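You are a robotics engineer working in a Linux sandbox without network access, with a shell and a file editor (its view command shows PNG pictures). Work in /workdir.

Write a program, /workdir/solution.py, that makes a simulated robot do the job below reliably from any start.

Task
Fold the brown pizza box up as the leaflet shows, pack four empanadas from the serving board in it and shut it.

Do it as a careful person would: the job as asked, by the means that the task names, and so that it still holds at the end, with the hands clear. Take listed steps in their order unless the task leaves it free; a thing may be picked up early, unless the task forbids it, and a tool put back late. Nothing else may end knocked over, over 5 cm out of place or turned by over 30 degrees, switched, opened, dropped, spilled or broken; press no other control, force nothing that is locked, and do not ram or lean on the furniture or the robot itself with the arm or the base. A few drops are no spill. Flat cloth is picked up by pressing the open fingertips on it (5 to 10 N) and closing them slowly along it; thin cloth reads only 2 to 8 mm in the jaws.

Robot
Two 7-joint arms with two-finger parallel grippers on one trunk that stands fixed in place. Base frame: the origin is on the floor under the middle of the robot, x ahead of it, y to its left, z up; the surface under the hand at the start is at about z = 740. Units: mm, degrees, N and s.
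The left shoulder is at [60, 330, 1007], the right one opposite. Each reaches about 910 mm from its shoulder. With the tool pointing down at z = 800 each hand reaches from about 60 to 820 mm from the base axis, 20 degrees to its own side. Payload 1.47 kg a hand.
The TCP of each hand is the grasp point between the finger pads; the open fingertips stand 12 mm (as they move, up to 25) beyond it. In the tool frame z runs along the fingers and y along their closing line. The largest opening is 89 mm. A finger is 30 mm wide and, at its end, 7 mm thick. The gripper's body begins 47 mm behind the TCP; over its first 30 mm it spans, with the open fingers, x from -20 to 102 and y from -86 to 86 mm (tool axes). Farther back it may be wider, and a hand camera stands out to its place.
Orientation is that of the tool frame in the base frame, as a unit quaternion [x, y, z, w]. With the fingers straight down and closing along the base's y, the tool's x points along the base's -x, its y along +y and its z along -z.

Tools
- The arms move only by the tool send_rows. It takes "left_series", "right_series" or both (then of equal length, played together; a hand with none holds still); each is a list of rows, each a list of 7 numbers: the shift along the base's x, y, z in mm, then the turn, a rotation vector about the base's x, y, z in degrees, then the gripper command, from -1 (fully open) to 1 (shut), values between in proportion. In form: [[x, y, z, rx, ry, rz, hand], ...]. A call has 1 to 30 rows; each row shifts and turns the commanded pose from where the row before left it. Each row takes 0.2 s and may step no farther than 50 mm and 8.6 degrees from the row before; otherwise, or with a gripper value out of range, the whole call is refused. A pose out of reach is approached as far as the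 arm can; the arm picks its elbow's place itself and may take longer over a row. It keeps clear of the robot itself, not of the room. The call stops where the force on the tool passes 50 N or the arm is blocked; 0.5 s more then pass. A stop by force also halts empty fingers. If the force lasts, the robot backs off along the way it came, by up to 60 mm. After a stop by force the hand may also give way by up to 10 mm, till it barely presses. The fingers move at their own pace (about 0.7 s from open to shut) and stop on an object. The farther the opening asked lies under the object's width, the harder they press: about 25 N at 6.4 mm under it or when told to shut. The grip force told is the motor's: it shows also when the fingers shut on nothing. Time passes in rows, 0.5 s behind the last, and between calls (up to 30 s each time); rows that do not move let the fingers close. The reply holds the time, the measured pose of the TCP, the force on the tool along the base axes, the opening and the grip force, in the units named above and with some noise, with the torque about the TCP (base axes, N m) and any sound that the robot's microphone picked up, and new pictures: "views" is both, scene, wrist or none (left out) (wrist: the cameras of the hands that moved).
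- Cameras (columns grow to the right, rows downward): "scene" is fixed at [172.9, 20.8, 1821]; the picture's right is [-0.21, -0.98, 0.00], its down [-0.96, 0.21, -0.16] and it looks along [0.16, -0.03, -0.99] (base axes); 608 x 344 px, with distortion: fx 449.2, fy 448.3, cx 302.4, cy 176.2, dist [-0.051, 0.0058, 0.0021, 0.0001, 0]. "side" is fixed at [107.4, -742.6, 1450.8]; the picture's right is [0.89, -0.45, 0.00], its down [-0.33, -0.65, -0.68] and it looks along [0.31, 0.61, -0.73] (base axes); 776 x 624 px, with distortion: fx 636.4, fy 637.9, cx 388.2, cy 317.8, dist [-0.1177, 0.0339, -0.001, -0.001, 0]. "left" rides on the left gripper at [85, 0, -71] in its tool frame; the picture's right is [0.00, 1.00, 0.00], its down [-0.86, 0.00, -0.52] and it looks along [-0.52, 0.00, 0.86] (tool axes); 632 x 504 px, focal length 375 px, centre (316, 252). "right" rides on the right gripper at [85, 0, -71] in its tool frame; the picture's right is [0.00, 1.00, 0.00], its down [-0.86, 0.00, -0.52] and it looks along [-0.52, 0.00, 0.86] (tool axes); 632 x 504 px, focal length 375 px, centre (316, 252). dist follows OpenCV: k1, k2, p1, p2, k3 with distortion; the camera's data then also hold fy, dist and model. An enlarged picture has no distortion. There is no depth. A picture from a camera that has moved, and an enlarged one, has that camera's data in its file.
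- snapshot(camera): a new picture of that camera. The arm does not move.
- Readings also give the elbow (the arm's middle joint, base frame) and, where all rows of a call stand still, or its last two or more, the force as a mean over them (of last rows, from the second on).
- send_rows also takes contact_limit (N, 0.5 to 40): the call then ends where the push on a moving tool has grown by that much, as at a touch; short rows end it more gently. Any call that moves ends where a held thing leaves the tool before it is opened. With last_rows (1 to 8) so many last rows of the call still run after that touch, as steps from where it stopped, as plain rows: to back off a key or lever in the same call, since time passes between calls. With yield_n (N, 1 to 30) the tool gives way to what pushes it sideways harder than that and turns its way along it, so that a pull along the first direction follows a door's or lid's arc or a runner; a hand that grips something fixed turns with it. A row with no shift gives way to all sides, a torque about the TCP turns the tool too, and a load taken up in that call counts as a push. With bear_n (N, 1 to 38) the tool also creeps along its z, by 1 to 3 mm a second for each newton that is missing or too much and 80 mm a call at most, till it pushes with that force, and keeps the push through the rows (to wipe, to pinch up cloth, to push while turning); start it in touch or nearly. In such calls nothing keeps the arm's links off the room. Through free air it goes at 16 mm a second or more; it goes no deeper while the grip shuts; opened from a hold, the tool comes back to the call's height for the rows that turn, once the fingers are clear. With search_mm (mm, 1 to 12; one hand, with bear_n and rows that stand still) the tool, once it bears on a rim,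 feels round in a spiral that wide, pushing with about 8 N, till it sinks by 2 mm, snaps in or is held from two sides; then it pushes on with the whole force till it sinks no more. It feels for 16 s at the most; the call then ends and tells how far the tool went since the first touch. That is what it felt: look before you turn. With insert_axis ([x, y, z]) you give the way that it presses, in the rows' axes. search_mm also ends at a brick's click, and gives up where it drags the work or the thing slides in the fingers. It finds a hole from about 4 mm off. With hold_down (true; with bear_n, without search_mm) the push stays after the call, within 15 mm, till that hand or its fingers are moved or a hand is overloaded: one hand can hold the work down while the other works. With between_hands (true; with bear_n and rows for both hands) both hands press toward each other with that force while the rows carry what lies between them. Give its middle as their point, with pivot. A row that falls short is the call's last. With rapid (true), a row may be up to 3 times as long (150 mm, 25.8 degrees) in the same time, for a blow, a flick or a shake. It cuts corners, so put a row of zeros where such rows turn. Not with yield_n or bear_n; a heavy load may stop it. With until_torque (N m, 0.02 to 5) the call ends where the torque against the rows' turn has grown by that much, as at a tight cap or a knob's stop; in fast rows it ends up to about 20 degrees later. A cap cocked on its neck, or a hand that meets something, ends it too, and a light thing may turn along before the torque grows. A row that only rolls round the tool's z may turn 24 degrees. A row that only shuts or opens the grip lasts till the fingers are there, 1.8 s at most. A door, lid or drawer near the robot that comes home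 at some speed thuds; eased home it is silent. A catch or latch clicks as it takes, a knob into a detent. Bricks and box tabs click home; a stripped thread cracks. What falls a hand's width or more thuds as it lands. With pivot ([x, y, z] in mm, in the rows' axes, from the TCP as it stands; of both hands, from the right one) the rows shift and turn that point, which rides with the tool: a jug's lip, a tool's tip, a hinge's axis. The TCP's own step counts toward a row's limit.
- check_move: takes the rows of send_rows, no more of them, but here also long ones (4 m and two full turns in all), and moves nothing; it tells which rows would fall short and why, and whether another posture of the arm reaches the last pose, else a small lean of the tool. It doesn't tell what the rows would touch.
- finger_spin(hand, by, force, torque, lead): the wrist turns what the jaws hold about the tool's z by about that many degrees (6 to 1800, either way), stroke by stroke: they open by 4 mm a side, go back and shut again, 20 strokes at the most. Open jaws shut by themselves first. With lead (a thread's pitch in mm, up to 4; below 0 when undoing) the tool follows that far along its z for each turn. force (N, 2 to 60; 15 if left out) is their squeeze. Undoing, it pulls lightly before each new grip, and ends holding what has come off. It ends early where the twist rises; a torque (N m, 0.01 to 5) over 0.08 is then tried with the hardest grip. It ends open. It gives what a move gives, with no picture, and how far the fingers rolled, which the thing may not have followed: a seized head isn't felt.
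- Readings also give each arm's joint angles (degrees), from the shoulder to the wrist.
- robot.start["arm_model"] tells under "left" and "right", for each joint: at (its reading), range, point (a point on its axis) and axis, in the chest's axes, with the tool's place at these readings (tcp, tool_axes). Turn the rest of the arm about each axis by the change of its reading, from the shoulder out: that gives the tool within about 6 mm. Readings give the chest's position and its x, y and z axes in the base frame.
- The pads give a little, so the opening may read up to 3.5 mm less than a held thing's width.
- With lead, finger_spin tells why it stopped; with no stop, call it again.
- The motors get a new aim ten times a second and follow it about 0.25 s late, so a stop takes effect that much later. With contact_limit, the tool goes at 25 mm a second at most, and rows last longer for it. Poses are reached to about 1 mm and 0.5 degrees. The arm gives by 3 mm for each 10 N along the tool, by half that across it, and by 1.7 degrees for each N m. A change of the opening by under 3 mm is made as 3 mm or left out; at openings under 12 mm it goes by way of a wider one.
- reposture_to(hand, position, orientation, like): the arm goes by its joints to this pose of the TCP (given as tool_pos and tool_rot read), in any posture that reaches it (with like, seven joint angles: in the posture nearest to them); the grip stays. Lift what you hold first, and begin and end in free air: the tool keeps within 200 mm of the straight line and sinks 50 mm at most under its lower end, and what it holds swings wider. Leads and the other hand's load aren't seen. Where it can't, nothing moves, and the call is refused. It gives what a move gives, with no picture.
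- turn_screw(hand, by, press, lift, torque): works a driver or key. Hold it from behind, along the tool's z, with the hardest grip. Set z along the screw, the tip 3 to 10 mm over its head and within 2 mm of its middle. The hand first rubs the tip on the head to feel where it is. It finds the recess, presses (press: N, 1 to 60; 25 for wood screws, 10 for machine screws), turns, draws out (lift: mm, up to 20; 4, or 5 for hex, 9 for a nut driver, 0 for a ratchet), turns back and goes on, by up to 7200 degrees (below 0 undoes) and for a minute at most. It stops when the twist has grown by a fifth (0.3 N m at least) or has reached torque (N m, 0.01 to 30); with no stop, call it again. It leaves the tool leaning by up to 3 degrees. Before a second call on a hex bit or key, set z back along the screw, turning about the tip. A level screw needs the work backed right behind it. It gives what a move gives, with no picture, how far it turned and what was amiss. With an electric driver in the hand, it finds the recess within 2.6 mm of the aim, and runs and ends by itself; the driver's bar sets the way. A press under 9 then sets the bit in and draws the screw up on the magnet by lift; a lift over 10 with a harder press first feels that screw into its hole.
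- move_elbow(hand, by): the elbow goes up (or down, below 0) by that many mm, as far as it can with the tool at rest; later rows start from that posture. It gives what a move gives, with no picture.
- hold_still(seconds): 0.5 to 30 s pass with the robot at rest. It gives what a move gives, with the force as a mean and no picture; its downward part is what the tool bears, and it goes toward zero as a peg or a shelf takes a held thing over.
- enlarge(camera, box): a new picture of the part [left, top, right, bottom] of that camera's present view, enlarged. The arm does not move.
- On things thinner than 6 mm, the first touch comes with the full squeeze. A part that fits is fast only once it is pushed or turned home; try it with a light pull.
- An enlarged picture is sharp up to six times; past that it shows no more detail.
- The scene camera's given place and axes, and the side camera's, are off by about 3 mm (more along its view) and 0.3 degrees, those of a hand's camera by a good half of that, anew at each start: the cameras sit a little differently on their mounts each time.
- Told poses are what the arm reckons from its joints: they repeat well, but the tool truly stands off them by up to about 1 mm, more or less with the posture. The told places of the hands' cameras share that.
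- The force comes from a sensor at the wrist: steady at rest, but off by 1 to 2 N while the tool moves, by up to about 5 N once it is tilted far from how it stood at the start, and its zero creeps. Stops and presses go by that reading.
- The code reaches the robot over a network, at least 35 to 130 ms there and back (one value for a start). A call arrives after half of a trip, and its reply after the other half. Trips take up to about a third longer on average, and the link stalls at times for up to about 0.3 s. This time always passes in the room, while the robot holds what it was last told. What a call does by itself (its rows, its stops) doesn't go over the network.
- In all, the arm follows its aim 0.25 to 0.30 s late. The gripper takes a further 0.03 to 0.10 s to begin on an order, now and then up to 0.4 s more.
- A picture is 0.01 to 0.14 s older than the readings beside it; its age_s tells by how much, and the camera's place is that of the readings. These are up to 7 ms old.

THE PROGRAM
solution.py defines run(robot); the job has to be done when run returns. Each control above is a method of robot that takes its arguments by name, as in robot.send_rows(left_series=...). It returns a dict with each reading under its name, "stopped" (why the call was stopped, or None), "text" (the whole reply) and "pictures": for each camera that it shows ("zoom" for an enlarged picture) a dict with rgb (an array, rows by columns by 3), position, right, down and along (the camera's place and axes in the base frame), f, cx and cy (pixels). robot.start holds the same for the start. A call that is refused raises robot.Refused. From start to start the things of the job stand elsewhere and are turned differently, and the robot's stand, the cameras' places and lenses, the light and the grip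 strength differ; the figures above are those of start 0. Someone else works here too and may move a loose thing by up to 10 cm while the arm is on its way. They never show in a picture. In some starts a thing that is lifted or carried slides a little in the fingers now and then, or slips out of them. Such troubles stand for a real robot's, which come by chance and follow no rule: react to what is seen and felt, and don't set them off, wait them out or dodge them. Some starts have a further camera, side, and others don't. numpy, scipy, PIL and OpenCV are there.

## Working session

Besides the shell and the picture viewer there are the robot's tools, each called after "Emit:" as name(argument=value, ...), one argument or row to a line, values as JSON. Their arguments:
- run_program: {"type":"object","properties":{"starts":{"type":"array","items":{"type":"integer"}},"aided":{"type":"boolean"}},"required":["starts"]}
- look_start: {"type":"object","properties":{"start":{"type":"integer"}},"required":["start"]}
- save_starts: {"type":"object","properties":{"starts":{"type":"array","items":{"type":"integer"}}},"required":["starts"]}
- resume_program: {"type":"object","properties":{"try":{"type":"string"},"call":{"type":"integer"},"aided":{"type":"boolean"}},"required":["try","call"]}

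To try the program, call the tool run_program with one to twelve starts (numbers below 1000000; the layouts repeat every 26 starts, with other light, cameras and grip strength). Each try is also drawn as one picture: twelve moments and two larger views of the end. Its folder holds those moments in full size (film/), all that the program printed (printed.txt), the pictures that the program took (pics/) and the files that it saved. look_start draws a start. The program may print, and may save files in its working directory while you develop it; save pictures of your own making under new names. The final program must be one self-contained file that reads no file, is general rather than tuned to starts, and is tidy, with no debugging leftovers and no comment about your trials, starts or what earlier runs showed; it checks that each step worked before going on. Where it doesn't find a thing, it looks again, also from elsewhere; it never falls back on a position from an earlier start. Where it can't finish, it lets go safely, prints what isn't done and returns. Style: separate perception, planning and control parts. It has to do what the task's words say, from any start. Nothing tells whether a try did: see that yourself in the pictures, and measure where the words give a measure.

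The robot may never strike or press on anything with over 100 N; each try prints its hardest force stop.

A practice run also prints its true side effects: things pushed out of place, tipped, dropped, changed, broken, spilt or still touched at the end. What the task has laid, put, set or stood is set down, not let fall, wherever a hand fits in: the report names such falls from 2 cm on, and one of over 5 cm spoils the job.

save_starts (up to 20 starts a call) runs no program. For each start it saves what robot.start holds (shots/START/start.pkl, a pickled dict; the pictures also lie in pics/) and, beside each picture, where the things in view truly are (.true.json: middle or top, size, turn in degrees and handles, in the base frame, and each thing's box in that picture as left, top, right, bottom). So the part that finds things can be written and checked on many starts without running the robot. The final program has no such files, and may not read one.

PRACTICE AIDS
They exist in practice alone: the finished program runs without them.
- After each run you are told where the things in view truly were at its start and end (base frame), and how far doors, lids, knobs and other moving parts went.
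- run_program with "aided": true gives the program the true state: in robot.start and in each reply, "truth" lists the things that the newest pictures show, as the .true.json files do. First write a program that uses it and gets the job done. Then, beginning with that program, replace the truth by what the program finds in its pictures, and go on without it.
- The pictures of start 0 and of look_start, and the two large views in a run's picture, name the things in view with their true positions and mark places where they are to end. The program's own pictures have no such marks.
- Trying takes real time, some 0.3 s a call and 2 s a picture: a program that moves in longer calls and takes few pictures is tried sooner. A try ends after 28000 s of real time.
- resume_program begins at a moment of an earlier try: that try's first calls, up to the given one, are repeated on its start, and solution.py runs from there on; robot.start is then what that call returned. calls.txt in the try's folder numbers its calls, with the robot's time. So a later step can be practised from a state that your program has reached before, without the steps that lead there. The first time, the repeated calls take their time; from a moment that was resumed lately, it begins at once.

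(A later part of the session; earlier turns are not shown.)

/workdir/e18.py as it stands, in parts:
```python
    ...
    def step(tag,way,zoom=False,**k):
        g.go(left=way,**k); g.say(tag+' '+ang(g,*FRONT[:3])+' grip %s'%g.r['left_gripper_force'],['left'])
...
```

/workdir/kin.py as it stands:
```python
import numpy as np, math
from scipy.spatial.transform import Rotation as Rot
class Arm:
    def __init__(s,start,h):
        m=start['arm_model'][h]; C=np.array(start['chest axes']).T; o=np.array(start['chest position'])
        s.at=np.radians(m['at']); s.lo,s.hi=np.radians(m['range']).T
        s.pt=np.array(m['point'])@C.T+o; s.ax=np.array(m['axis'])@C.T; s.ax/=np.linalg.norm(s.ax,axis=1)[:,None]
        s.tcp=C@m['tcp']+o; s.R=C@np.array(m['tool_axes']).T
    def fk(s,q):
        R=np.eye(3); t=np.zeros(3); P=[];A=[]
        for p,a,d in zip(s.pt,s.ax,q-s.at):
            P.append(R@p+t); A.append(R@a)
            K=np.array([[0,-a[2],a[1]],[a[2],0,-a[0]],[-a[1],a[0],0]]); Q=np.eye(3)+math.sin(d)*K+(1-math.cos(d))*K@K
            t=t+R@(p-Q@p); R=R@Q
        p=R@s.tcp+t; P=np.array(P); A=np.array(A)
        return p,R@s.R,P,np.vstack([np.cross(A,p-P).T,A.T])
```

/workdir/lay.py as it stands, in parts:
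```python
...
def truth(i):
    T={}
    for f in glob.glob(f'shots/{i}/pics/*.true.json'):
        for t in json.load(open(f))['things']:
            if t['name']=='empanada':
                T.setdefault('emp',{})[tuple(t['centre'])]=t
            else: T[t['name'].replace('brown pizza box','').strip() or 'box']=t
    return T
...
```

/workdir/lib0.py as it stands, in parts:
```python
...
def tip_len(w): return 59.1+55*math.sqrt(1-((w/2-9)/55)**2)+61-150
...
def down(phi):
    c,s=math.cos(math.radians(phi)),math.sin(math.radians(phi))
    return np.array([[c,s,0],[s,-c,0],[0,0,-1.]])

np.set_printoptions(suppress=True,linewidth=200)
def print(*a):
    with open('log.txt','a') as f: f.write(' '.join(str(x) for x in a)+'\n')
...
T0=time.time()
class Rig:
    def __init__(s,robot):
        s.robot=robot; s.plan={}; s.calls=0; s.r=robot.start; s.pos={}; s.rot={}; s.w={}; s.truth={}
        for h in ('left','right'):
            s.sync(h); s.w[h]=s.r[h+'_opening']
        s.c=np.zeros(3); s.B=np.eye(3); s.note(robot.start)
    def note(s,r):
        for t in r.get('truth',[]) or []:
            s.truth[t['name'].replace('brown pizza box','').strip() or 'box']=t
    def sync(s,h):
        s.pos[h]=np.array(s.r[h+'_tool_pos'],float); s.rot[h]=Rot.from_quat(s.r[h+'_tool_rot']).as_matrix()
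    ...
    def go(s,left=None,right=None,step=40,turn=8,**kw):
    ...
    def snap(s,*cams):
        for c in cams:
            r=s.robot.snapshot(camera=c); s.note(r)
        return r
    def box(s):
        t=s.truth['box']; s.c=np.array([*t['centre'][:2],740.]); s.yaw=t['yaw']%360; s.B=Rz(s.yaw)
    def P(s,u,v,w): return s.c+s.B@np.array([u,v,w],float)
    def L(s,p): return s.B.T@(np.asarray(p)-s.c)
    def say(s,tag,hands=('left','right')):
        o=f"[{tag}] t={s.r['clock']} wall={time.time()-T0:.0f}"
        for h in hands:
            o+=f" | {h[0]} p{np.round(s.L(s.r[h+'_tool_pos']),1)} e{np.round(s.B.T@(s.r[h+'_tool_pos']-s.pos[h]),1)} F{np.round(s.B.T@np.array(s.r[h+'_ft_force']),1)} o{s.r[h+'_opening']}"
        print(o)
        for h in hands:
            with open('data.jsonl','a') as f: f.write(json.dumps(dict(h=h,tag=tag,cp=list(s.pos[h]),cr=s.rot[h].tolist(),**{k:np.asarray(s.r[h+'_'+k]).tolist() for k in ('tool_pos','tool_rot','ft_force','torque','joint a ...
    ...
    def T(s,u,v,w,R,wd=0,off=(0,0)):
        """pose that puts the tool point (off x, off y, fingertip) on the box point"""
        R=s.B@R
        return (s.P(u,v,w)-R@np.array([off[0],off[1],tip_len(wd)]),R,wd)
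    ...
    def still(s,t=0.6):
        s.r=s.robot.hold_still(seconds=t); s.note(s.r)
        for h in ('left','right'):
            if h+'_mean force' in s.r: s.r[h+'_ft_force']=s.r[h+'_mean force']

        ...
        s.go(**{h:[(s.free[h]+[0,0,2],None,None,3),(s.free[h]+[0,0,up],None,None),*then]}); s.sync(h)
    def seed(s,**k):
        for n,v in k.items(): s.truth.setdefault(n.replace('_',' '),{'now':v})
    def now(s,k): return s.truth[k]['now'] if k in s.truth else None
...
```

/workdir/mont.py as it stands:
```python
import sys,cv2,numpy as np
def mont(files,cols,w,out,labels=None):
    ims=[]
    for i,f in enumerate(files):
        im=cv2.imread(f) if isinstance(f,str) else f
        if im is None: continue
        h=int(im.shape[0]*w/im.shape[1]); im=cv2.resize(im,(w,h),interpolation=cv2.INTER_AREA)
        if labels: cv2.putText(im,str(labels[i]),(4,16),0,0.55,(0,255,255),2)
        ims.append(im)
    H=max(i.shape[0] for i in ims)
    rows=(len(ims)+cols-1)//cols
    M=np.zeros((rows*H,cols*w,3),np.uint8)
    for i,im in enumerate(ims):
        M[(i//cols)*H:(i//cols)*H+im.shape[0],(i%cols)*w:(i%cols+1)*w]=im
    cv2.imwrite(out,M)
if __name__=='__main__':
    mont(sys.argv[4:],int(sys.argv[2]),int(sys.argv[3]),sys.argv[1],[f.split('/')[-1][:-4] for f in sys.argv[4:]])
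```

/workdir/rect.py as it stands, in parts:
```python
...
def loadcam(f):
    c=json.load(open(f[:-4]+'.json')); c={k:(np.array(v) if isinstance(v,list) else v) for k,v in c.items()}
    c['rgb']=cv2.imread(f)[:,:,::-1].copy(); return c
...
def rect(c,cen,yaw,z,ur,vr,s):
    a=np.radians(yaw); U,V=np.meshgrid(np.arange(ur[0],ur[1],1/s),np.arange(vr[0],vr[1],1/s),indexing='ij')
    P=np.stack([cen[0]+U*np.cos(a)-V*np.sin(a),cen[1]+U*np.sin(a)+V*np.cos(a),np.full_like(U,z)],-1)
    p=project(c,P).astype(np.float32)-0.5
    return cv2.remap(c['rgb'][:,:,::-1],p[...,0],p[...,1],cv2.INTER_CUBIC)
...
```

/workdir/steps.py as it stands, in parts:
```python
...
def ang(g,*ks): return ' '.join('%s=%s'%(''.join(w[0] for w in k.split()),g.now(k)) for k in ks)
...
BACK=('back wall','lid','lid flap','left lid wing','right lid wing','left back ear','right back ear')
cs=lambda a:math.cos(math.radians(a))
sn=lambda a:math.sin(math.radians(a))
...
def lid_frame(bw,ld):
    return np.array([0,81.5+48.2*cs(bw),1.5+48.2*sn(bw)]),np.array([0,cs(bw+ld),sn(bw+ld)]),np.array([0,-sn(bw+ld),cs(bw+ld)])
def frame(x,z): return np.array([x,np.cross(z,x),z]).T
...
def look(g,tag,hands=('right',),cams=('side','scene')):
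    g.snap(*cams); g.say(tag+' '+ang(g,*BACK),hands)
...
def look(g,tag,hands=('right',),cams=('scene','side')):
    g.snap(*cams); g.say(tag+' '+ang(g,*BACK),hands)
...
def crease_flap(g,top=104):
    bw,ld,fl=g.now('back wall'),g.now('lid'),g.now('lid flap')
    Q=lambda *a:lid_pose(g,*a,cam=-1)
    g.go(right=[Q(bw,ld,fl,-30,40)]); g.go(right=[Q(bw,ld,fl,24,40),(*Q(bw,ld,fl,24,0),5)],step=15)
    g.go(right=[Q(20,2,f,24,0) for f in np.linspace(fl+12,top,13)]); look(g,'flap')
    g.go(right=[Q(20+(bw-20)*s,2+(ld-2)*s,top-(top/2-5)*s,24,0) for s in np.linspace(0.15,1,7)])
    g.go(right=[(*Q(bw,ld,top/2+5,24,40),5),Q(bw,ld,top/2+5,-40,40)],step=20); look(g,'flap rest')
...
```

```bash
cd /workdir && cat runs/031_start15/log.txt; python3 - <<'E'
import glob,cv2
from mont import mont
fs=sorted(glob.glob('runs/031_start15/pics/*right.png'))[-6:]
mont(fs,3,420,'my/m.png',[f.split('/')[-1][:-4] for f in fs])
E
```

```text
[held] t=264.1 wall=35 | l p[ -0.1 -25.5  17.4] e[-2.8  3.4 14.6] F[ 5.6 -5.1 29.6] o89.2
[pinched bw=0.2 l=16.1 lf=12.1 llw=None rlw=None] t=270.1 wall=60 | r p[  0.2 312.   64.2] e[ 0.2 -0.5  1.2] F[-2.2 -0.   1. ] o3.2
[lid bw=22.0 l=43.6 lf=0.5] t=272.9 wall=72 | r p[  0.1 206.1 195.8] e[0.1 0.6 1.1] F[-1.4  1.9 -0.6] o3.2
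[up bw=84.7 l=18.8 lf=-13.4 llw=None rlw=None] t=276.3 wall=91 | r p[  0.2  51.3 238.7] e[ 0.2  1.8 -3.1] F[-4.8  3.6 -7.6] o3.2
[down bw=53.1 l=21.3 lf=0.3] t=279.3 wall=103 | r p[  1.  162.7 226.5] e[1.  0.2 1.2] F[1.7 0.8 1. ] o3.2
[rest bw=32.2 l=16.5 lf=0.3 llw=None rlw=None] t=283.6 wall=121 | r p[-145.5  310.2  262.2] e[0.5 0.  0.5] F[-0.9  0.4  0.3] o40.0
CALL 13
[turned bw=32.8 l=15.6 lf=0.3 llw=104.8 rlw=None] t=292.2 wall=150 | r p[-108.3  196.9  156.4] e[0.6 0.4 0.9] F[-1.3  0.1 -0.9] o3.2
[left it bw=33.2 l=15.6 lf=0.3 llw=51.9 rlw=None] t=297.8 wall=173 | r p[-166.3  269.8  196. ] e[ 0.3 -0.3  0.5] F[-0.4  0.2  0.1] o40.0
STOP stopped in row 9 (right hand): the held thing left the tool; the commanded pose is now the measured one
[sweep bw=32.2 l=15.6 lf=0.3 llw=90.7 rlw=None] t=305.4 wall=200 | r p[-135.8  209.5  133.9] e[-0.9  0.8  0.6] F[-6.5  1.4  1.9] o15.6
[sweep bw=30.6 l=15.6 lf=0.3 llw=112.4 rlw=None] t=306.9 wall=206 | r p[-116.8  211.1  136.2] e[-2.   2.3  2.9] F[-9.4  3.2  3.4] o16.0
[squeezed bw=30.9 l=15.6 lf=0.3 llw=133.2 rlw=None] t=308.5 wall=215 | r p[-116.9  211.4  134.8] e[-2.3  2.4  2.7] F[-7.   3.2  3.3] o7.6
[rest bw=34.1 l=15.6 lf=0.3 llw=72.7 rlw=None] t=315.6 wall=241 | r p[-175.2  268.4  203.8] e[ 1.5 -0.3  0.6] F[-0.4  0.2  0.4] o37.6
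[turned bw=34.0 l=17.6 lf=-1.1 llw=72.7 rlw=104.5] t=329.8 wall=287 | r p[110.1 189.7 159.9] e[ 1.3 -0.  -0.2] F[2.8 0.3 1.3] o3.2
[left it bw=34.3 l=17.6 lf=-1.1 llw=72.7 rlw=51.7] t=335.5 wall=308 | r p[167.8 261.6 202.4] e[ 1.2  0.1 -0.9] F[-0.6  0.1  0.3] o40.8
[sweep bw=32.7 l=17.6 lf=-1.1 llw=72.7 rlw=96.1] t=341.5 wall=329 | r p[136.2 202.8 137.5] e[ 1.3  0.3 -1.1] F[3.3 0.7 1.1] o17.6
STOP stopped in row 3 (right hand): the held thing left the tool; the commanded pose is now the measured one
[sweep bw=30.6 l=17.6 lf=-1.1 llw=72.7 rlw=97.4] t=343.8 wall=339 | r p[115.9 204.3 139.4] e[1.1 1.9 0.8] F[8.7 3.5 4.2] o16.0
[squeezed bw=31.0 l=17.6 lf=-1.1 llw=72.7 rlw=87.5] t=345.8 wall=351 | r p[115.1 204.  137.6] e[0.4 1.2 0.2] F[6.1 3.  2.8] o0.0
[rest bw=34.1 l=17.2 lf=-1.1 llw=72.7 rlw=53.5] t=354.2 wall=383 | r p[175.  258.3 211.3] e[-1.6 -0.1 -0.4] F[-0.4  0.2  0.5] o37.6
```

View /workdir/my/m.png

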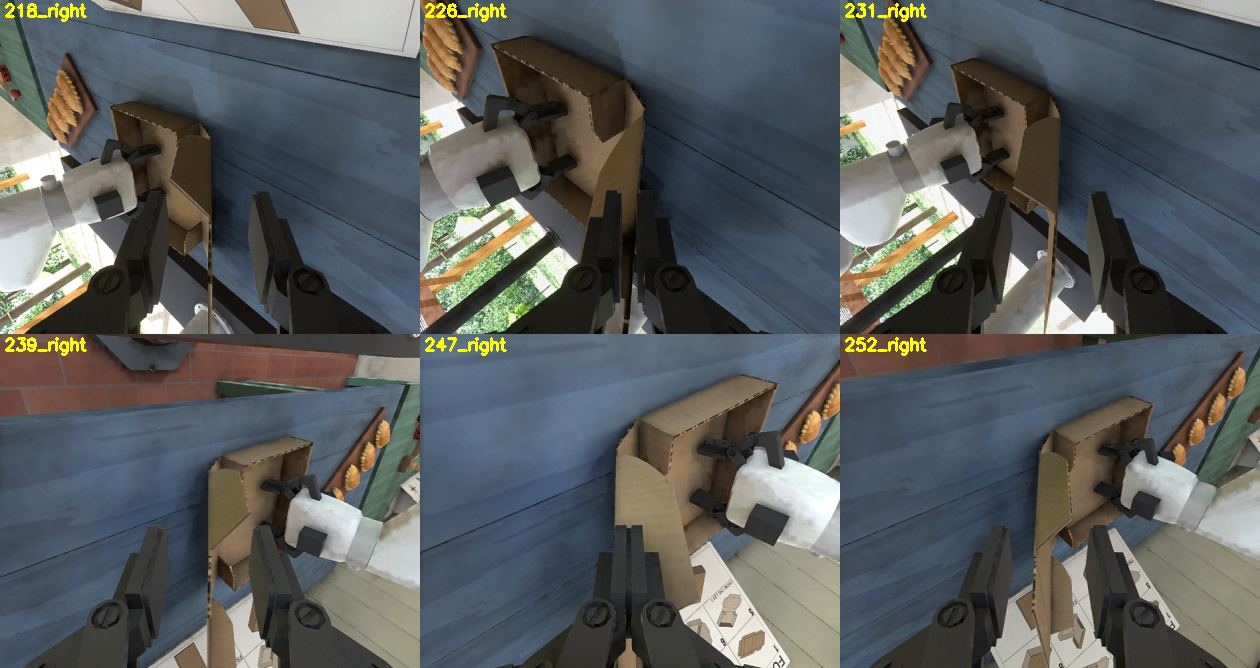

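```bash
cd /workdir
cat >> steps.py <<'E'
def squeeze_wing(g,sg,tilt=14,al=112):
    k=BACK[:5]; H,a,m=lid_frame(g.now('back wall'),g.now('lid'))
    z=-(cs(tilt)*a+sn(tilt)*sg*U); X=cs(tilt)*sg*U-sn(tilt)*a
    def S(x,al,lo,hi): return g.T(*(H+sg*(116.6+x)*U+al*a+m*(lo+hi)/2),frame(X,z),hi-lo)
    g.go(right=[S(55,195,-8,24),S(48,al,-8,24)],step=20); g.go(right=[S(13,al,-8,24)],step=8); g.say('sweep '+ang(g,*k),['right'])
    g.go(right=[S(-10,al,-5,25)],step=5); g.say('sweep '+ang(g,*k),['right'])
    g.go(right=[(*S(-10,al,3,3),4)]); look(g,'squeezed')
    g.go(right=[(*S(-10,al,-5,24),6),S(5,al,-6,24)],step=6); g.go(right=[S(22,al,-8,24)],step=3); g.go(right=[S(48,al,-8,24),S(55,205,-8,24)]); look(g,'rest')
E
cat > e26.py <<'E'
def run(robot):
    g=Rig(robot); g.snap('scene'); look(g,'start'); g.box(); g.seed(lid=17.2,back_wall=34.1)
    squeeze_wing(g,1); g.box()
    H,a,m=lid_frame(g.now('back wall'),g.now('lid'))
    g.go(right=[g.T(*(H+240*a),frame(m,-a),40),g.T(*(H+220*a-160*U),frame(-U,-a),40)])
    squeeze_wing(g,-1); g.box(); print('CALL',g.calls)
    crease_flap(g); print('CALL',g.calls)
    g.sync('left'); g.go(left=[(g.pos['left']+[0,0,10],None,88.9,4),g.T(0,-25,100,down(270),88.9),g.T(0,-30,150,down(270),88.9)],right=[g.T(0,380,220,down(180),40)]); g.sync('left')
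    g.go(left=[(np.array([400,120,930.]),down(40),88.9),(np.array([380,230,900.]),down(-30),88.9)])
    r=g.snap('scene','side','left'); look(g,'end')
E
cat lib0.py steps.py e26.py > solution.py; tail -1 runs/031_start15/calls.txt
```

```text
209 354.5 s snapshot
```

Emit:
resume_program(
  try="runs/031_start15",
  call=209,
  aided=true,
)

```text
start 15: the program ran to its end; ended at 414 s after 43 calls; force stops 0; side effects: none; picture: runs/032_start15/film.png
truly, at the start (base frame, mm): brown pizza box middle [424.0, -174.0, 741.0], turned -175.0 degrees; empanada middle [411.0, 253.0, 766.0], turned -144.0 degrees; brown pizza box inside top [424.0, -176.0, 743.0], turned -175.0 degrees; empanada middle [355.0, 305.0, 766.0], turned -135.0 degrees; empanada middle [455.0, 190.0, 766.0], turned -137.0 degrees; empanada middle [508.0, 136.0, 766.0], turned -142.0 degrees; brown pizza box left side middle [569.0, -161.0, 741.0], turned to 0.0 degrees (shut 90.0, open 0.0); brown pizza box back wall middle [434.0, -279.0, 741.0], turned to -0.0 degrees (shut 90.0, open 0.0); brown pizza box left back ear middle [578.0, -266.0, 741.0], turned to 0.0 degrees (shut 90.0, open 0.0); brown pizza box front wall middle [415.0, -68.0, 741.0], turned to -0.0 degrees (shut 90.0, open 0.0); brown pizza box left front ear middle [560.0, -54.0, 741.0], turned to -0.0 degrees (shut 90.0, open 0.0); brown pizza box wall top middle [412.0, -41.0, 741.0], turned to -0.0 degrees (shut 90.0, open 0.0); serving board middle [431.0, 223.0, 746.0], turned -139.0 degrees; brown pizza box inner wall middle [410.0, -15.0, 741.0], turned to -0.0 degrees (shut 90.0, open 0.0); brown pizza box lid middle [442.0, -379.0, 741.0], turned to 0.0 degrees (shut 90.0,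 open 0.0); brown pizza box right side middle [279.0, -187.0, 741.0], turned to 0.0 degrees (shut 90.0, open 0.0)
truly, at the end (base frame, mm): brown pizza box middle [430.0, -180.0, 741.0], turned -174.0 degrees; empanada middle [411.0, 253.0, 766.0], turned -144.0 degrees; brown pizza box inside top [430.0, -181.0, 743.0], turned -174.0 degrees; empanada middle [355.0, 305.0, 766.0], turned -135.0 degrees; empanada middle [455.0, 190.0, 766.0], turned -137.0 degrees; empanada middle [508.0, 136.0, 766.0], turned -142.0 degrees; serving board middle [431.0, 223.0, 746.0], turned -139.0 degrees; brown pizza box lid flap middle [453.0, -416.0, 885.0], turned to 50.0 degrees (shut 90.0, open 0.0); brown pizza box lid middle [448.0, -360.0, 814.0], turned to 16.6 degrees (shut 90.0, open 0.0); brown pizza box left lid wing middle [563.0, -339.0, 830.0], turned to 91.4 degrees (shut 90.0, open 0.0); brown pizza box right lid wing middle [331.0, -362.0, 830.0], turned to 91.0 degrees (shut 90.0, open 0.0); brown pizza box wall top middle [422.0, -102.0, 790.0], turned to 81.3 degrees (shut 90.0, open 0.0); brown pizza box inner wall middle [422.0, -105.0, 767.0], turned to 97.8 degrees (shut 90.0, open 0.0); brown pizza box back wall middle [440.0, -283.0, 752.0], turned to 25.8 degrees (shut 90.0, open 0.0); brown pizza box left back ear middle [532.0, -250.0, 766.0], turned to 85.7 degrees (shut 90.0, open 0.0); brown pizza box right back ear middle [343.0, -269.0, 766.0], turned to 85.4 degrees (shut 90.0, open 0.0)
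truly, parts that move: brown pizza box left side turns from 90 (shut) to 0 (open) degrees: 0 at the start, 0 to 89.2 on the way, 89.1 at the end; brown pizza box back wall turns from 90 (shut) to 0 (open) degrees: -0 at the start, -0.5 to 84.7 on the way, 25.8 at the end; brown pizza box left back ear turns from 90 (shut) to 0 (open) degrees: 0 at the start, 0 to 85.9 on the way, 85.7 at the end; brown pizza box front wall turns from 90 (shut) to 0 (open) degrees: -0 at the start, -0 to 89.6 on the way, 89.5 at the end; brown pizza box left front ear turns from 90 (shut) to 0 (open) degrees: -0 at the start, -0 to 89.6 on the way, 89.6 at the end; brown pizza box wall top turns from 90 (shut) to 0 (open) degrees: -0 at the start, -0 to 81.3 on the way, 81.3 at the end; brown pizza box inner wall turns from 90 (shut) to 0 (open) degrees: -0 at the start, -0 to 99.4 on the way, 97.8 at the end; brown pizza box lid turns from 90 (shut) to 0 (open) degrees: 0 at the start, 0 to 43.6 on the way, 16.6 at the end
```

```bash
cd /workdir && cat runs/032_start15/log.txt; tail -1 runs/032_start15/calls.txt; ls runs/032_start15/pics | tail -12
```

```text
[start bw=34.1 l=17.2 lf=None llw=None rlw=53.5] t=354.5 wall=375 | r p[ 256.1 -448.1  951. ] e[0. 0. 0.] F[ 0.4 -0.5  0.2] o37.6
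[sweep bw=32.8 l=17.2 lf=-1.1 llw=None rlw=95.9] t=358.6 wall=388 | r p[136.1 200.6 140. ] e[0.5 0.4 0.4] F[3.3 0.8 0.3] o31.6
[sweep bw=33.2 l=16.8 lf=-1.1 llw=None rlw=132.9] t=360.8 wall=397 | r p[113.4 198.7 140.8] e[ 0.8  0.1 -0.1] F[ 3.5 -0.2  0.3] o30.0
[squeezed bw=34.6 l=16.9 lf=-1.1 llw=None rlw=172.0] t=362.2 wall=406 | r p[112.8 204.6 136.6] e[0.3 0.8 0.3] F[0.2 1.7 1. ] o6.4
[rest bw=33.2 l=16.7 lf=-1.1 llw=None rlw=91.1] t=369.0 wall=433 | r p[177.1 258.4 211.4] e[-0.5  0.1 -0.8] F[-0.4  0.3  0. ] o32.0
[sweep bw=32.8 l=16.7 lf=-1.1 llw=94.6 rlw=91.1] t=378.6 wall=464 | r p[-135.3  202.8  136.6] e[ 0.2 -0.5 -0.4] F[-2.5 -0.   0.2] o32.0
[sweep bw=33.2 l=16.0 lf=-1.1 llw=130.8 rlw=91.1] t=380.3 wall=471 | r p[-113.2  200.7  138.4] e[-0.6 -1.1  0. ] F[-4.1  0.2  0.7] o29.2
[squeezed bw=34.5 l=16.0 lf=-1.1 llw=172.0 rlw=91.1] t=381.7 wall=480 | r p[-112.1  206.8  133.9] e[ 0.4 -0.2  0.3] F[-2.5  1.   1.3] o6.4
[rest bw=32.7 l=16.0 lf=-1.1 llw=91.4 rlw=91.1] t=387.9 wall=507 | r p[-176.2  262.4  208.4] e[ 1.3 -0.8  0.2] F[0.2 0.3 0.6] o31.6
CALL 15
[flap bw=10.4 l=15.7 lf=99.1 llw=91.4 rlw=91.0] t=398.7 wall=552 | r p[  0.6 244.  109.1] e[ 0.6 -1.   1.1] F[0.2 1.2 1. ] o3.2
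[flap rest bw=26.4 l=17.0 lf=50.1 llw=91.4 rlw=91.0] t=404.2 wall=577 | r p[  1.1 193.1 243.8] e[ 1.1 -1.8  1.1] F[-0.1  0.7 -0.2] o40.0
CALL 20
STOP stopped in row 7 (left hand): the held thing left the tool; the commanded pose is now the measured one
[end bw=25.8 l=16.6 lf=50.0 llw=91.4 rlw=91.0] t=412.9 wall=601 | r p[  0.6 380.4 243.9] e[ 0.6  0.4 -0.1] F[-0.   0.7  0. ] o40.0
252 413.6 s snapshot
293_side.json
293_side.png
297_scene.json
297_scene.png
298_side.json
298_side.png
299_left.json
299_left.png
300_right.json
300_right.png
301_side.json
301_side.png
```

```bash
cd /workdir
python3 - <<'E'
import cv2,numpy as np
from rect import *
c=loadcam('runs/032_start15/pics/299_left.png')
a=rect(c,(411,253),-144,760,(-75,75),(-120,120),3.2)
cv2.imwrite('my/m.png',np.hstack([cv2.resize(c['rgb'][:,:,::-1],(602,480)),a]))
E
```

```text
(no output)
```

View /workdir/my/m.png

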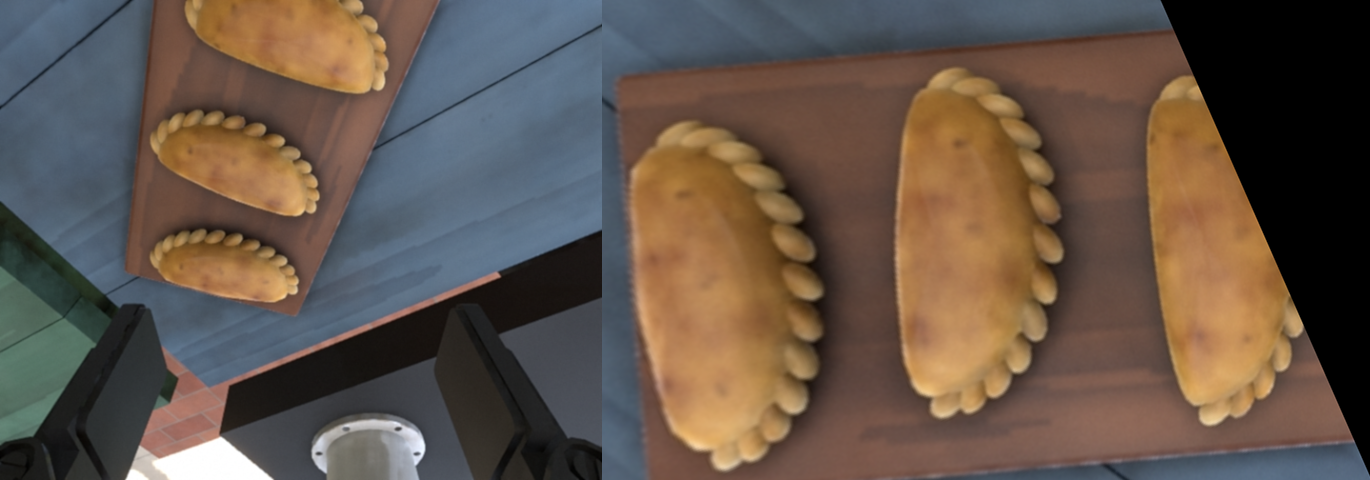

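```bash
cd /workdir && cat > e27.py <<'E'
def run(robot):
    g=Rig(robot); g.snap('scene','side','left'); g.box(); h='left'
    E=[((508,136),-142),((455,190),-137),((411,253),-144),((355,305),-135)]
    for i,((x,y),yaw) in enumerate(E):
        R=down(yaw+180)
        def at(z,wd): return (np.array([x,y,z+tip_len(46)]),R,wd)
        g.go(left=[at(840,62)]); g.go(left=[at(756,62)],step=20)
        for wd in ([52,49,46,43],[53,50,47,44],[51,48,45,42,39],[0])[i]:
            g.go(left=[(None,None,wd,1),(None,None,wd,2)]); print(i,'ask',wd,'open',g.r['left_opening'],'grip',g.r['left_gripper_force'],g.r['left_ft_force'])
        g.still(0.6); f0=np.array(g.r['left_ft_force'])
        g.go(left=[at(766,wd),at(840,wd)],step=20); g.still(0.6); print('lifted',g.r['left_opening'],g.r['left_gripper_force'],np.array(g.r['left_ft_force'])-f0)
        g.snap('left')
        u,v=((-54,-23),(54,-23),(-54,39),(54,39))[i]
        Rb=down(g.yaw+180)
        def to(w,wd): return (g.P(u,v,w+tip_len(46)),Rb,wd)
        g.go(left=[to(100,wd)]); g.go(left=[to(12,wd),(*to(7,wd),3)],step=20); g.say('down',['left'])
        g.go(left=[(*to(7,54),4),to(100,54)],step=25); r=g.snap('left','scene'); g.box(); print(g.truth['box']['centre'],[(np.round(g.L(t['centre'])),t['yaw'],t['tilt']) for t in r['truth'] if t['name']=='empanada' and t['centre'][1]<0])
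    g.go(left=[g.T(0,-200,200,down(180),0)]); g.snap('left','scene','side')
E
cat lib0.py steps.py e27.py > solution.py
```

```text
(no output)
```

Emit:
resume_program(
  try="runs/032_start15",
  call=252,
  aided=true,
)

```text
start 15: the program crashed; ended at 430 s after 14 calls; force stops 0; side effects: emp is still touched; picture: runs/033_start15/film.png
truly, at the start (base frame, mm): brown pizza box middle [424.0, -174.0, 741.0], turned -175.0 degrees; empanada middle [411.0, 253.0, 766.0], turned -144.0 degrees; brown pizza box inside top [424.0, -176.0, 743.0], turned -175.0 degrees; empanada middle [355.0, 305.0, 766.0], turned -135.0 degrees; empanada middle [455.0, 190.0, 766.0], turned -137.0 degrees; empanada middle [508.0, 136.0, 766.0], turned -142.0 degrees; brown pizza box left side middle [569.0, -161.0, 741.0], turned to 0.0 degrees (shut 90.0, open 0.0); brown pizza box back wall middle [434.0, -279.0, 741.0], turned to -0.0 degrees (shut 90.0, open 0.0); brown pizza box left back ear middle [578.0, -266.0, 741.0], turned to 0.0 degrees (shut 90.0, open 0.0); brown pizza box front wall middle [415.0, -68.0, 741.0], turned to -0.0 degrees (shut 90.0, open 0.0); brown pizza box left front ear middle [560.0, -54.0, 741.0], turned to -0.0 degrees (shut 90.0, open 0.0); brown pizza box wall top middle [412.0, -41.0, 741.0], turned to -0.0 degrees (shut 90.0, open 0.0); serving board middle [431.0, 223.0, 746.0], turned -139.0 degrees; brown pizza box inner wall middle [410.0, -15.0, 741.0], turned to -0.0 degrees (shut 90.0, open 0.0); brown pizza box lid middle [442.0, -379.0, 741.0], turned to 0.0 degrees (shut 90.0, open 0.0); brown pizza box right side middle [279.0, -187.0, 741.0], turned to 0.0 degrees (shut 90.0, open 0.0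)
truly, at the end (base frame, mm): brown pizza box middle [430.0, -180.0, 741.0], turned -174.0 degrees; empanada middle [487.0, -102.0, 849.0], turned -169.0 degrees; brown pizza box inside top [430.0, -181.0, 743.0], turned -174.0 degrees; empanada middle [355.0, 305.0, 766.0], turned -135.0 degrees; empanada middle [455.0, 190.0, 766.0], turned -137.0 degrees; empanada middle [411.0, 253.0, 766.0], turned -144.0 degrees; brown pizza box wall top middle [422.0, -102.0, 790.0], turned to 81.3 degrees (shut 90.0, open 0.0); brown pizza box inner wall middle [422.0, -105.0, 767.0], turned to 97.8 degrees (shut 90.0, open 0.0); brown pizza box front wall middle [422.0, -98.0, 766.0], turned to 89.5 degrees (shut 90.0, open 0.0); brown pizza box left side middle [551.0, -168.0, 766.0], turned to 89.1 degrees (shut 90.0, open 0.0); brown pizza box lid flap middle [453.0, -416.0, 885.0], turned to 50.0 degrees (shut 90.0, open 0.0); brown pizza box left back ear middle [532.0, -250.0, 766.0], turned to 85.7 degrees (shut 90.0, open 0.0); brown pizza box back wall middle [440.0, -283.0, 752.0], turned to 25.8 degrees (shut 90.0, open 0.0); brown pizza box right side middle [308.0, -192.0, 766.0], turned to 89.1 degrees (shut 90.0, open 0.0); brown pizza box right back ear middle [343.0, -269.0, 766.0], turned to 85.4 degrees (shut 90.0, open 0.0); brown pizza box left lid wing middle [563.0, -339.0, 830.0], turned to 91.4 degrees (shut 90.0, open 0.0)
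truly, parts that move: brown pizza box left side turns from 90 (shut) to 0 (open) degrees: 0 at the start, 0 to 89.1 on the way, 89.1 at the end; brown pizza box back wall turns from 90 (shut) to 0 (open) degrees: -0 at the start, -0 to 34.6 on the way, 25.8 at the end; brown pizza box left back ear turns from 90 (shut) to 0 (open) degrees: 0 at the start, 0 to 85.7 on the way, 85.7 at the end; brown pizza box front wall turns from 90 (shut) to 0 (open) degrees: -0 at the start, -0 to 89.5 on the way, 89.5 at the end; brown pizza box left front ear turns from 90 (shut) to 0 (open) degrees: -0 at the start, -0 to -0 on the way, -0 at the end; brown pizza box wall top turns from 90 (shut) to 0 (open) degrees: -0 at the start, -0 to 81.3 on the way, 81.3 at the end; brown pizza box inner wall turns from 90 (shut) to 0 (open) degrees: -0 at the start, -0 to 97.8 on the way, 97.8 at the end; brown pizza box lid turns from 90 (shut) to 0 (open) degrees: 0 at the start, 0 to 17.9 on the way, 16.6 at the end
Traceback (most recent call last):
  File "solution.py", line 289, in run
    g.go(left=[to(100,wd)]); g.go(left=[to(12,wd),(*to(7,wd),3)],step=20); g.say('down',['left'])
    ~~~~^^^^^^^^^^^^^^^^^^^
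  File "solution.py", line 55, in go
    if 'out of reach' in s.r['text']: raise RuntimeError('reach')
                                      ^^^^^^^^^^^^^^^^^^^^^^^^^^^
RuntimeError: reach
```

```bash
cd /workdir && cat runs/033_start15/log.txt; ls runs/033_start15/pics; python3 - <<'E'
import pickle,numpy as np
s=pickle.load(open('shots/15/start.pkl','rb'))
print(s['arm_model']['left']); print(s['text'][:1500])
E
```

```text
0 ask 52 open 51.6 grip 0.1 [-0.2, -0.2, 0.1]
0 ask 49 open 48.8 grip 0.1 [-0.3, -0.3, 0.2]
0 ask 46 open 46.0 grip 0.0 [-0.4, 0.0, 0.1]
0 ask 43 open 44.4 grip 3.5 [0.0, -0.5, 0.7]
lifted 44.4 3.0 [-0.29  0.41 -1.4 ]
  >> left hand out of reach, approached as far as the arm can: row 7 (row 7: joint 1 at its end (1 is at the shoulder); short by 14.0 mm and 2.0 degrees)
303_side.json
303_side.png
304_scene.json
304_scene.png
305_side.json
305_side.png
306_left.json
306_left.png
316_left.json
316_left.png
{'at': [38.88, -18.37, -15.33, 122.75, -4.92, 75.08, -154.36], 'range': [[-175.0, 175.0], [-116.0, 118.0], [-175.0, 175.0], [-3.0, 181.0], [-175.0, 175.0], [-95.0, 178.0], [-175.0, 175.0]], 'point': [[60.0, 330.0, 0.0], [60.0, 330.0, 0.0], [-11.9, 388.0, 278.1], [34.2, 368.6, 294.0], [353.6, 223.2, 280.3], [353.6, 223.2, 280.3], [422.1, 190.4, 183.3]], 'axis': [[0.0, 0.0, -1.0], [0.6277, 0.7785, 0.0], [0.2453, -0.1978, -0.949], [0.41, 0.9083, -0.0833], [-0.8715, 0.4171, 0.2578], [0.4316, 0.9021, -0.0004], [0.0005, 0.0002, 1.0]], 'slides': [False, False, False, False, False, False, False], 'tcp': [422.0, 190.3, 33.5], 'tool_axes': [[-1.0, -0.0012, 0.0005], [-0.0012, 1.0, -0.0002], [-0.0005, -0.0002, -1.0]]}
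clock: 0.0
left_tool_pos: [421.8, 190.4, 1040.3]
left_tool_rot: [-0.001, 1.0, 0.0, 0.0]
left_ft_force: [0.0, 0.0, 0.0]
left_torque: [0.0, 0.0, 0.0]
left_opening: 88.8
left_gripper_force: 0.1
left_joint angles: [38.9, -18.4, -15.3, 122.8, -4.9, 75.1, -154.4]
left_elbow: [34.0, 369.1, 1300.9]
right_tool_pos: [485.2, -182.8, 981.9]
right_tool_rot: [0.0, 1.0, 0.0, 0.001]
right_ft_force: [0.0, 0.0, 0.0]
right_torque: [0.0, 0.0, 0.0]
right_opening: 88.8
right_gripper_force: 0.0
right_joint angles: [27.1, -4.3, -7.8, 119.3, -0.7, 65.0, -160.4]
right_elbow: [90.0, -323.0, 1302.8]
chest position: [0.1, -0.1, 1006.9]
chest axes: [[1.0, 0.0004, 0.0], [-0.0004, 1.0, 0.0], [0.0, 0.0, 1.0]]
```

```bash
cd /workdir && python3 - <<'E'
import json,glob,numpy as np
from scipy.spatial.transform import Rotation as Rot
for r in ('019','020','024','031','032'):
    last={}
    for l in open(glob.glob('runs/%s*'%r)[0]+'/data.jsonl'):
        d=json.loads(l); q=np.array(d['joint angles']); h=d['h']
        if h in last and np.abs(q-last[h]).max()<25: continue
        last[h]=q; R=Rot.from_quat(d['tool_rot']).as_matrix()
        print(r,h[0],d['tag'][:10].ljust(10),np.round(d['tool_pos']),'az',round(np.degrees(np.arctan2(R[1,0],R[0,0]))),'tilt',round(np.degrees(np.arccos(-R[2,2]))),np.round(q))
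E
cat runs/033_start15/pics/316_left.json | head -c 600
```

```text
019 l held       [ 361. -164.  754.] az -175 tilt 0 [  58.   37.    0.  102.   -0.   41. -116.]
019 r push0      [ 608. -168.  765.] az 5 tilt 3 [ 20.  34.  -3. 107.   2.  37.  11.]
019 r over 148.9 [ 507. -176.  791.] az 5 tilt 2 [-10.  18.  29. 129. -18.  34.  27.]
019 l held       [ 485. -155.  754.] az 5 tilt 0 [ 68.  52. -26.  80.  26.  53.  40.]
019 r push0      [ 244. -202.  765.] az -175 tilt 3 [  15.  -20.   26.  176.   24.   26. -167.]
019 r held       [ 454. -246.  758.] az -85 tilt 14 [-35.  16.  40. 144.   9.  24.  81.]
019 l ear 154.1  [ 337. -140.  773.] az -145 tilt 0 [ 72.  31. -14. 110.  11.  40. -93.]
019 l ear 153.7  [ 512. -125.  772.] az -25 tilt 0 [ 68.  52. -33.  80.  30.  57.   4.]
019 l push0      [411.  16. 765.] az 95 tilt 3 [ 94.  35. -52. 124.  38.  43. 111.]
020 l up fw=87.5 [408. -92. 856.] az 5 tilt 0 [ 89.  29. -44. 107.  25.  54.  39.]
024 l pinch      [ 419. -101.  787.] az 5 tilt 0 [ 83.  37. -38. 105.  30.  48.  36.]
024 r ear 166.7  [ 332. -228.  772.] az -85 tilt 0 [ 94. -39. -85. 160. -63.  45. 150.]
024 r ear 167.9  [ 526. -210.  771.] az -85 tilt 0 [ 132.  -46. -114.  122.  -56.   52.  137.]
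024 r push       [ 455. -512.  765.] az -85 tilt 3 [  84.  -47. -107.  132.  -66.   53.  106.]
024 r lift bw=-0 [ 444. -408.  954.] az -85 tilt 2 [ 67. -41. -65. 131. -40.  74. 107.]
031 l held       [ 423. -155.  757.] az 95 tilt 12 [ 89.  48. -44. 102.  59.  44. 109.]
031 r pinched bw [ 453. -491.  804.] az 5 tilt 61 [ 79. -96. -96. 100. -36.  92.  -7.]
031 r lid bw=22. [ 444. -385.  936.] az 5 tilt 24 [ 77. -72. -74. 127. -44.  82.  21.]
031 r rest bw=32 [ 598. -476. 1002.] az 5 tilt 25 [109. -65. -86.  75. -41.  98.   6.]
031 r turned bw= [ 551. -368.  896.] az 114 tilt 41 [100. -98. -76. 104. -56.  91. -82.]
031 r left it bw [ 615. -435.  936.] az 5 tilt 41 [110. -77. -88.  77. -37.  91.   5.]
031 r rest bw=34 [ 624. -433.  944.] az 13 tilt 43 [130. -75. -95.  48. -34. 112.  -1.]
031 r turned bw= [ 319. -377.  900.] az 73 tilt 38 [ 43. -68. -75. 150. -26.  74. -73.]
031 r left it bw [ 263. -451.  942.] az -178 tilt 39 [  45. -103.  -66.  139.  -39.  109. -162.]
031 r sweep bw=3 [ 313. -392.  879.] az 175 tilt 40 [  36.  -99.  -81.  156.  -51.   82. -165.]
032 r start bw=3 [ 256. -448.  951.] az 174 tilt 40 [  28.  -99.  -66.  148.  -35.   96. -171.]
032 r sweep bw=3 [ 589. -370.  877.] az 15 tilt 42 [ 127.  -55. -124.   80.   -7.   88.  -12.]
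032 r rest bw=32 [ 636. -426.  948.] az 15 tilt 42 [ 145.  -68. -127.   31.  -11.  116.  -13.]
032 r flap bw=10 [ 457. -426.  849.] az 6 tilt 36 [ 59.  -0. -58. 143. -53.  47.  35.]
032 r flap rest  [ 451. -375.  984.] az 6 tilt 15 [ 59. -27. -50. 131. -38.  73.  20.]
032 r end bw=25. [ 471. -561.  984.] az 6 tilt 0 [ 68. -32. -83. 113. -32.  74. -11.]
{"position": [574.2, 188.6, 932.5], "right": [0.6155, -0.7881, 0.004], "down": [-0.6751, -0.5247, 0.5186], "along": [-0.4067, -0.3219, -0.855], "f": 374.7, "cx": 316.0, "cy": 252.0, "age_s": 0.117}
```

```bash
cd /workdir
cat >> kin.py <<'E'
    def ik(s,p,R,seed=None):
        """elbow-up posture (third joint at 0); returns q (rad) or None"""
        if seed is None:
            d=p-R[:,2]*200-s.pt[0]; az=math.atan2(d[1],d[0])*s.ax[0][2]
            q=np.array([az,0.3,0,1.9,0,0.9,0]); Q=s.fk(q)[1]; x=Q.T@R[:,0]; q[6]=math.atan2(x[1],x[0])*np.sign(s.ax[6]@s.R[:,2])
        else: q=np.array(seed,float)
        k=[0,1,3,4,5,6]
        for _ in range(40):
            P,Q,_,J=s.fk(q); e=np.r_[(p-P)/300,Rot.from_matrix(R@Q.T).as_rotvec()]
            if np.abs(e).max()<2e-3:
                q[6]=(q[6]+math.pi)%(2*math.pi)-math.pi; return q
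            J=J[:,k]; J[:3]/=300; d=J.T@np.linalg.solve(J@J.T+1e-3*np.eye(6),e); q[k]+=d*min(1,0.5/np.abs(d).max())
E
python3 - <<'E'
import re
s=open('/workdir/lib0.py').read()
k=open('/workdir/kin.py').read().split('\n',2)[2]
s=s.replace("class Rig:",k+"class Rig:",1)
s=s.replace("    def seed(s,**k):","""    def jump(s,h,t):
        q=Arm(s.robot.start,h).ik(t[0],t[1])
        s.r=s.robot.reposture_to(hand=h,position=[float(x) for x in t[0]],orientation=[float(x) for x in Rot.from_matrix(t[1]).as_quat()],like=[float(x) for x in np.degrees(q)])
        s.sync(h); print('jump',h,np.round(np.degrees(q)),s.r[h+'_joint angles'],s.r['clock'])
    def seed(s,**k):""")
open('/workdir/lib0.py','w').write(s)
E
python3 - <<'E'
import pickle,numpy as np,time
exec(open('/workdir/lib0.py').read().replace('def print','def print_'))
st=pickle.load(open('/workdir/shots/15/start.pkl','rb'))
for h in ('left','right'):
    A=Arm(st,h); sg=1 if h=='left' else -1
    print(h,np.degrees(A.lo),np.degrees(A.hi))
    for r in (150,180,210,250,400,600,680,720,740):
        t=time.time(); o=[]
        for z in (765,850,950):
            q=A.ik(np.array([60+r*0.8,sg*(330-r*0.6),z]),down(0)); o.append(None if q is None else np.round(np.degrees(q))[[1,3,5,6]])
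        print(r,*o,round(time.time()-t,3))
E
```

```text
left [-175. -116. -175.   -3. -175.  -95. -175.] [175. 118. 175. 181. 175. 178. 175.]
150 [-55. 194.  42.  37.] [-78. 185.  74.  37.] [-76. 168.  88.  37.] 0.005
180 [-36. 187.  28.  37.] [-62. 180.  62.  37.] [-66. 165.  81.  37.] 0.004
210 [-24. 181.  23.  37.] [-49. 176.  54.  37.] [-57. 162.  75.  37.] 0.004
250 [-15. 173.  21.  37.] [-36. 169.  47.  37.] [-46. 157.  69.  37.] 0.003
400 [ 10. 144.  26.  37.] [ -3. 141.  41.  37.] [-12. 133.  59.  37.] 0.003
600 [39. 96. 45. 37.] [32. 93. 55. 37.] [26. 85. 69. 37.] 0.002
680 [56. 66. 58. 37.] [50. 63. 68. 37.] [49. 48. 83. 37.] 0.003
720 [71. 38. 71. 37.] None None 0.018
740 None None None 0.025
right [-175. -116. -175.   -3. -175.  -95. -175.] [175. 118. 175. 181. 175. 178. 175.]
150 [-55. 194.  42.  37.] [-78. 185.  74.  37.] [-76. 168.  88.  37.] 0.004
180 [-35. 187.  28.  37.] [-62. 180.  62.  37.] [-66. 165.  81.  37.] 0.004
210 [-24. 181.  23.  37.] [-49. 176.  54.  37.] [-57. 162.  75.  37.] 0.003
250 [-14. 173.  21.  37.] [-36. 169.  47.  37.] [-46. 157.  69.  37.] 0.003
400 [ 10. 144.  26.  37.] [ -3. 141.  41.  37.] [-12. 133.  59.  37.] 0.003
600 [39. 96. 45. 37.] [32. 93. 55. 37.] [26. 85. 69. 37.] 0.002
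680 [56. 66. 58. 37.] [50. 63. 68. 37.] [49. 48. 83. 37.] 0.003
720 [71. 38. 71. 37.] None None 0.018
740 None None None 0.025
```

```bash
cd /workdir && python3 - <<'E'
s=open('e27.py').read()
s=s.replace("    for i,((x,y)","    g.jump('left',(np.array([508,136,900.]),down(38))); g.jump('right',g.T(0,400,220,down(180),40))\n    for i,((x,y)")
s=s.replace("[[52,49,46,43],[53,50,47,44],[51,48,45,42,39],[0]]","XX").replace("([52,49,46,43],[53,50,47,44],[51,48,45,42,39],[0])","([49,46,43],[50,47,44,41],[51,48,45,42,39],[0])")
open('e27.py','w').write(s)
E
cat lib0.py steps.py e27.py > solution.py
```

```text
(no output)
```

Emit:
resume_program(
  try="runs/032_start15",
  call=252,
  aided=true,
)

```text
start 15: the program ran to its end; ended at 509 s after 66 calls; force stops 0; side effects: emp broken; picture: runs/034_start15/film.png
truly, at the start (base frame, mm): brown pizza box middle [424.0, -174.0, 741.0], turned -175.0 degrees; empanada middle [411.0, 253.0, 766.0], turned -144.0 degrees; brown pizza box inside top [424.0, -176.0, 743.0], turned -175.0 degrees; empanada middle [355.0, 305.0, 766.0], turned -135.0 degrees; empanada middle [455.0, 190.0, 766.0], turned -137.0 degrees; empanada middle [508.0, 136.0, 766.0], turned -142.0 degrees; brown pizza box left side middle [569.0, -161.0, 741.0], turned to 0.0 degrees (shut 90.0, open 0.0); brown pizza box back wall middle [434.0, -279.0, 741.0], turned to -0.0 degrees (shut 90.0, open 0.0); brown pizza box left back ear middle [578.0, -266.0, 741.0], turned to 0.0 degrees (shut 90.0, open 0.0); brown pizza box front wall middle [415.0, -68.0, 741.0], turned to -0.0 degrees (shut 90.0, open 0.0); brown pizza box left front ear middle [560.0, -54.0, 741.0], turned to -0.0 degrees (shut 90.0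, open 0.0); brown pizza box wall top middle [412.0, -41.0, 741.0], turned to -0.0 degrees (shut 90.0, open 0.0); serving board middle [431.0, 223.0, 746.0], turned -139.0 degrees; brown pizza box inner wall middle [410.0, -15.0, 741.0], turned to -0.0 degrees (shut 90.0, open 0.0); brown pizza box lid middle [442.0, -379.0, 741.0], turned to 0.0 degrees (shut 90.0, open 0.0); brown pizza box right side middle [279.0, -187.0, 741.0], turned to 0.0 degrees (shut 90.0, open 0.0)
truly, at the end (base frame, mm): brown pizza box middle [430.0, -180.0, 741.0], turned -174.0 degrees; empanada middle [482.0, -150.0, 757.0], turned -174.0 degrees; brown pizza box inside top [430.0, -181.0, 743.0], turned -174.0 degrees; empanada middle [374.0, -161.0, 757.0], turned -175.0 degrees; empanada middle [488.0, -214.0, 757.0], turned -175.0 degrees; empanada middle [381.0, -226.0, 757.0], turned -175.0 degrees; brown pizza box lid flap middle [453.0, -416.0, 885.0], turned to 50.0 degrees (shut 90.0, open 0.0); brown pizza box wall top middle [422.0, -101.0, 790.0], turned to 81.3 degrees (shut 90.0, open 0.0); brown pizza box front wall middle [422.0, -98.0, 766.0], turned to 89.5 degrees (shut 90.0, open 0.0); brown pizza box inner wall middle [422.0, -105.0, 767.0], turned to 97.8 degrees (shut 90.0, open 0.0); brown pizza box lid middle [448.0, -360.0, 814.0], turned to 16.6 degrees (shut 90.0, open 0.0); brown pizza box left lid wing middle [563.0, -339.0, 830.0], turned to 91.4 degrees (shut 90.0, open 0.0); serving board middle [431.0, 222.0, 746.0], turned -139.0 degrees; brown pizza box right lid wing middle [331.0, -362.0, 830.0], turned to 91.0 degrees (shut 90.0, open 0.0); brown pizza box right side middle [308.0, -192.0, 766.0], turned to 89.0 degrees (shut 90.0, open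 0.0); brown pizza box left side middle [551.0, -168.0, 766.0], turned to 89.1 degrees (shut 90.0, open 0.0)
truly, parts that move: brown pizza box left side turns from 90 (shut) to 0 (open) degrees: 0 at the start, 0 to 89.1 on the way, 89.1 at the end; brown pizza box back wall turns from 90 (shut) to 0 (open) degrees: -0 at the start, -0 to 25.8 on the way, 25.7 at the end; brown pizza box left back ear turns from 90 (shut) to 0 (open) degrees: 0 at the start, 0 to 85.7 on the way, 85.7 at the end; brown pizza box front wall turns from 90 (shut) to 0 (open) degrees: -0 at the start, -0 to 89.5 on the way, 89.5 at the end; brown pizza box left front ear turns from 90 (shut) to 0 (open) degrees: -0 at the start, -0 to 89.6 on the way, 89.6 at the end; brown pizza box wall top turns from 90 (shut) to 0 (open) degrees: -0 at the start, -0 to 81.3 on the way, 81.3 at the end; brown pizza box inner wall turns from 90 (shut) to 0 (open) degrees: -0 at the start, -0 to 97.8 on the way, 97.8 at the end; brown pizza box lid turns from 90 (shut) to 0 (open) degrees: 0 at the start, 0 to 16.6 on the way, 16.6 at the end
```

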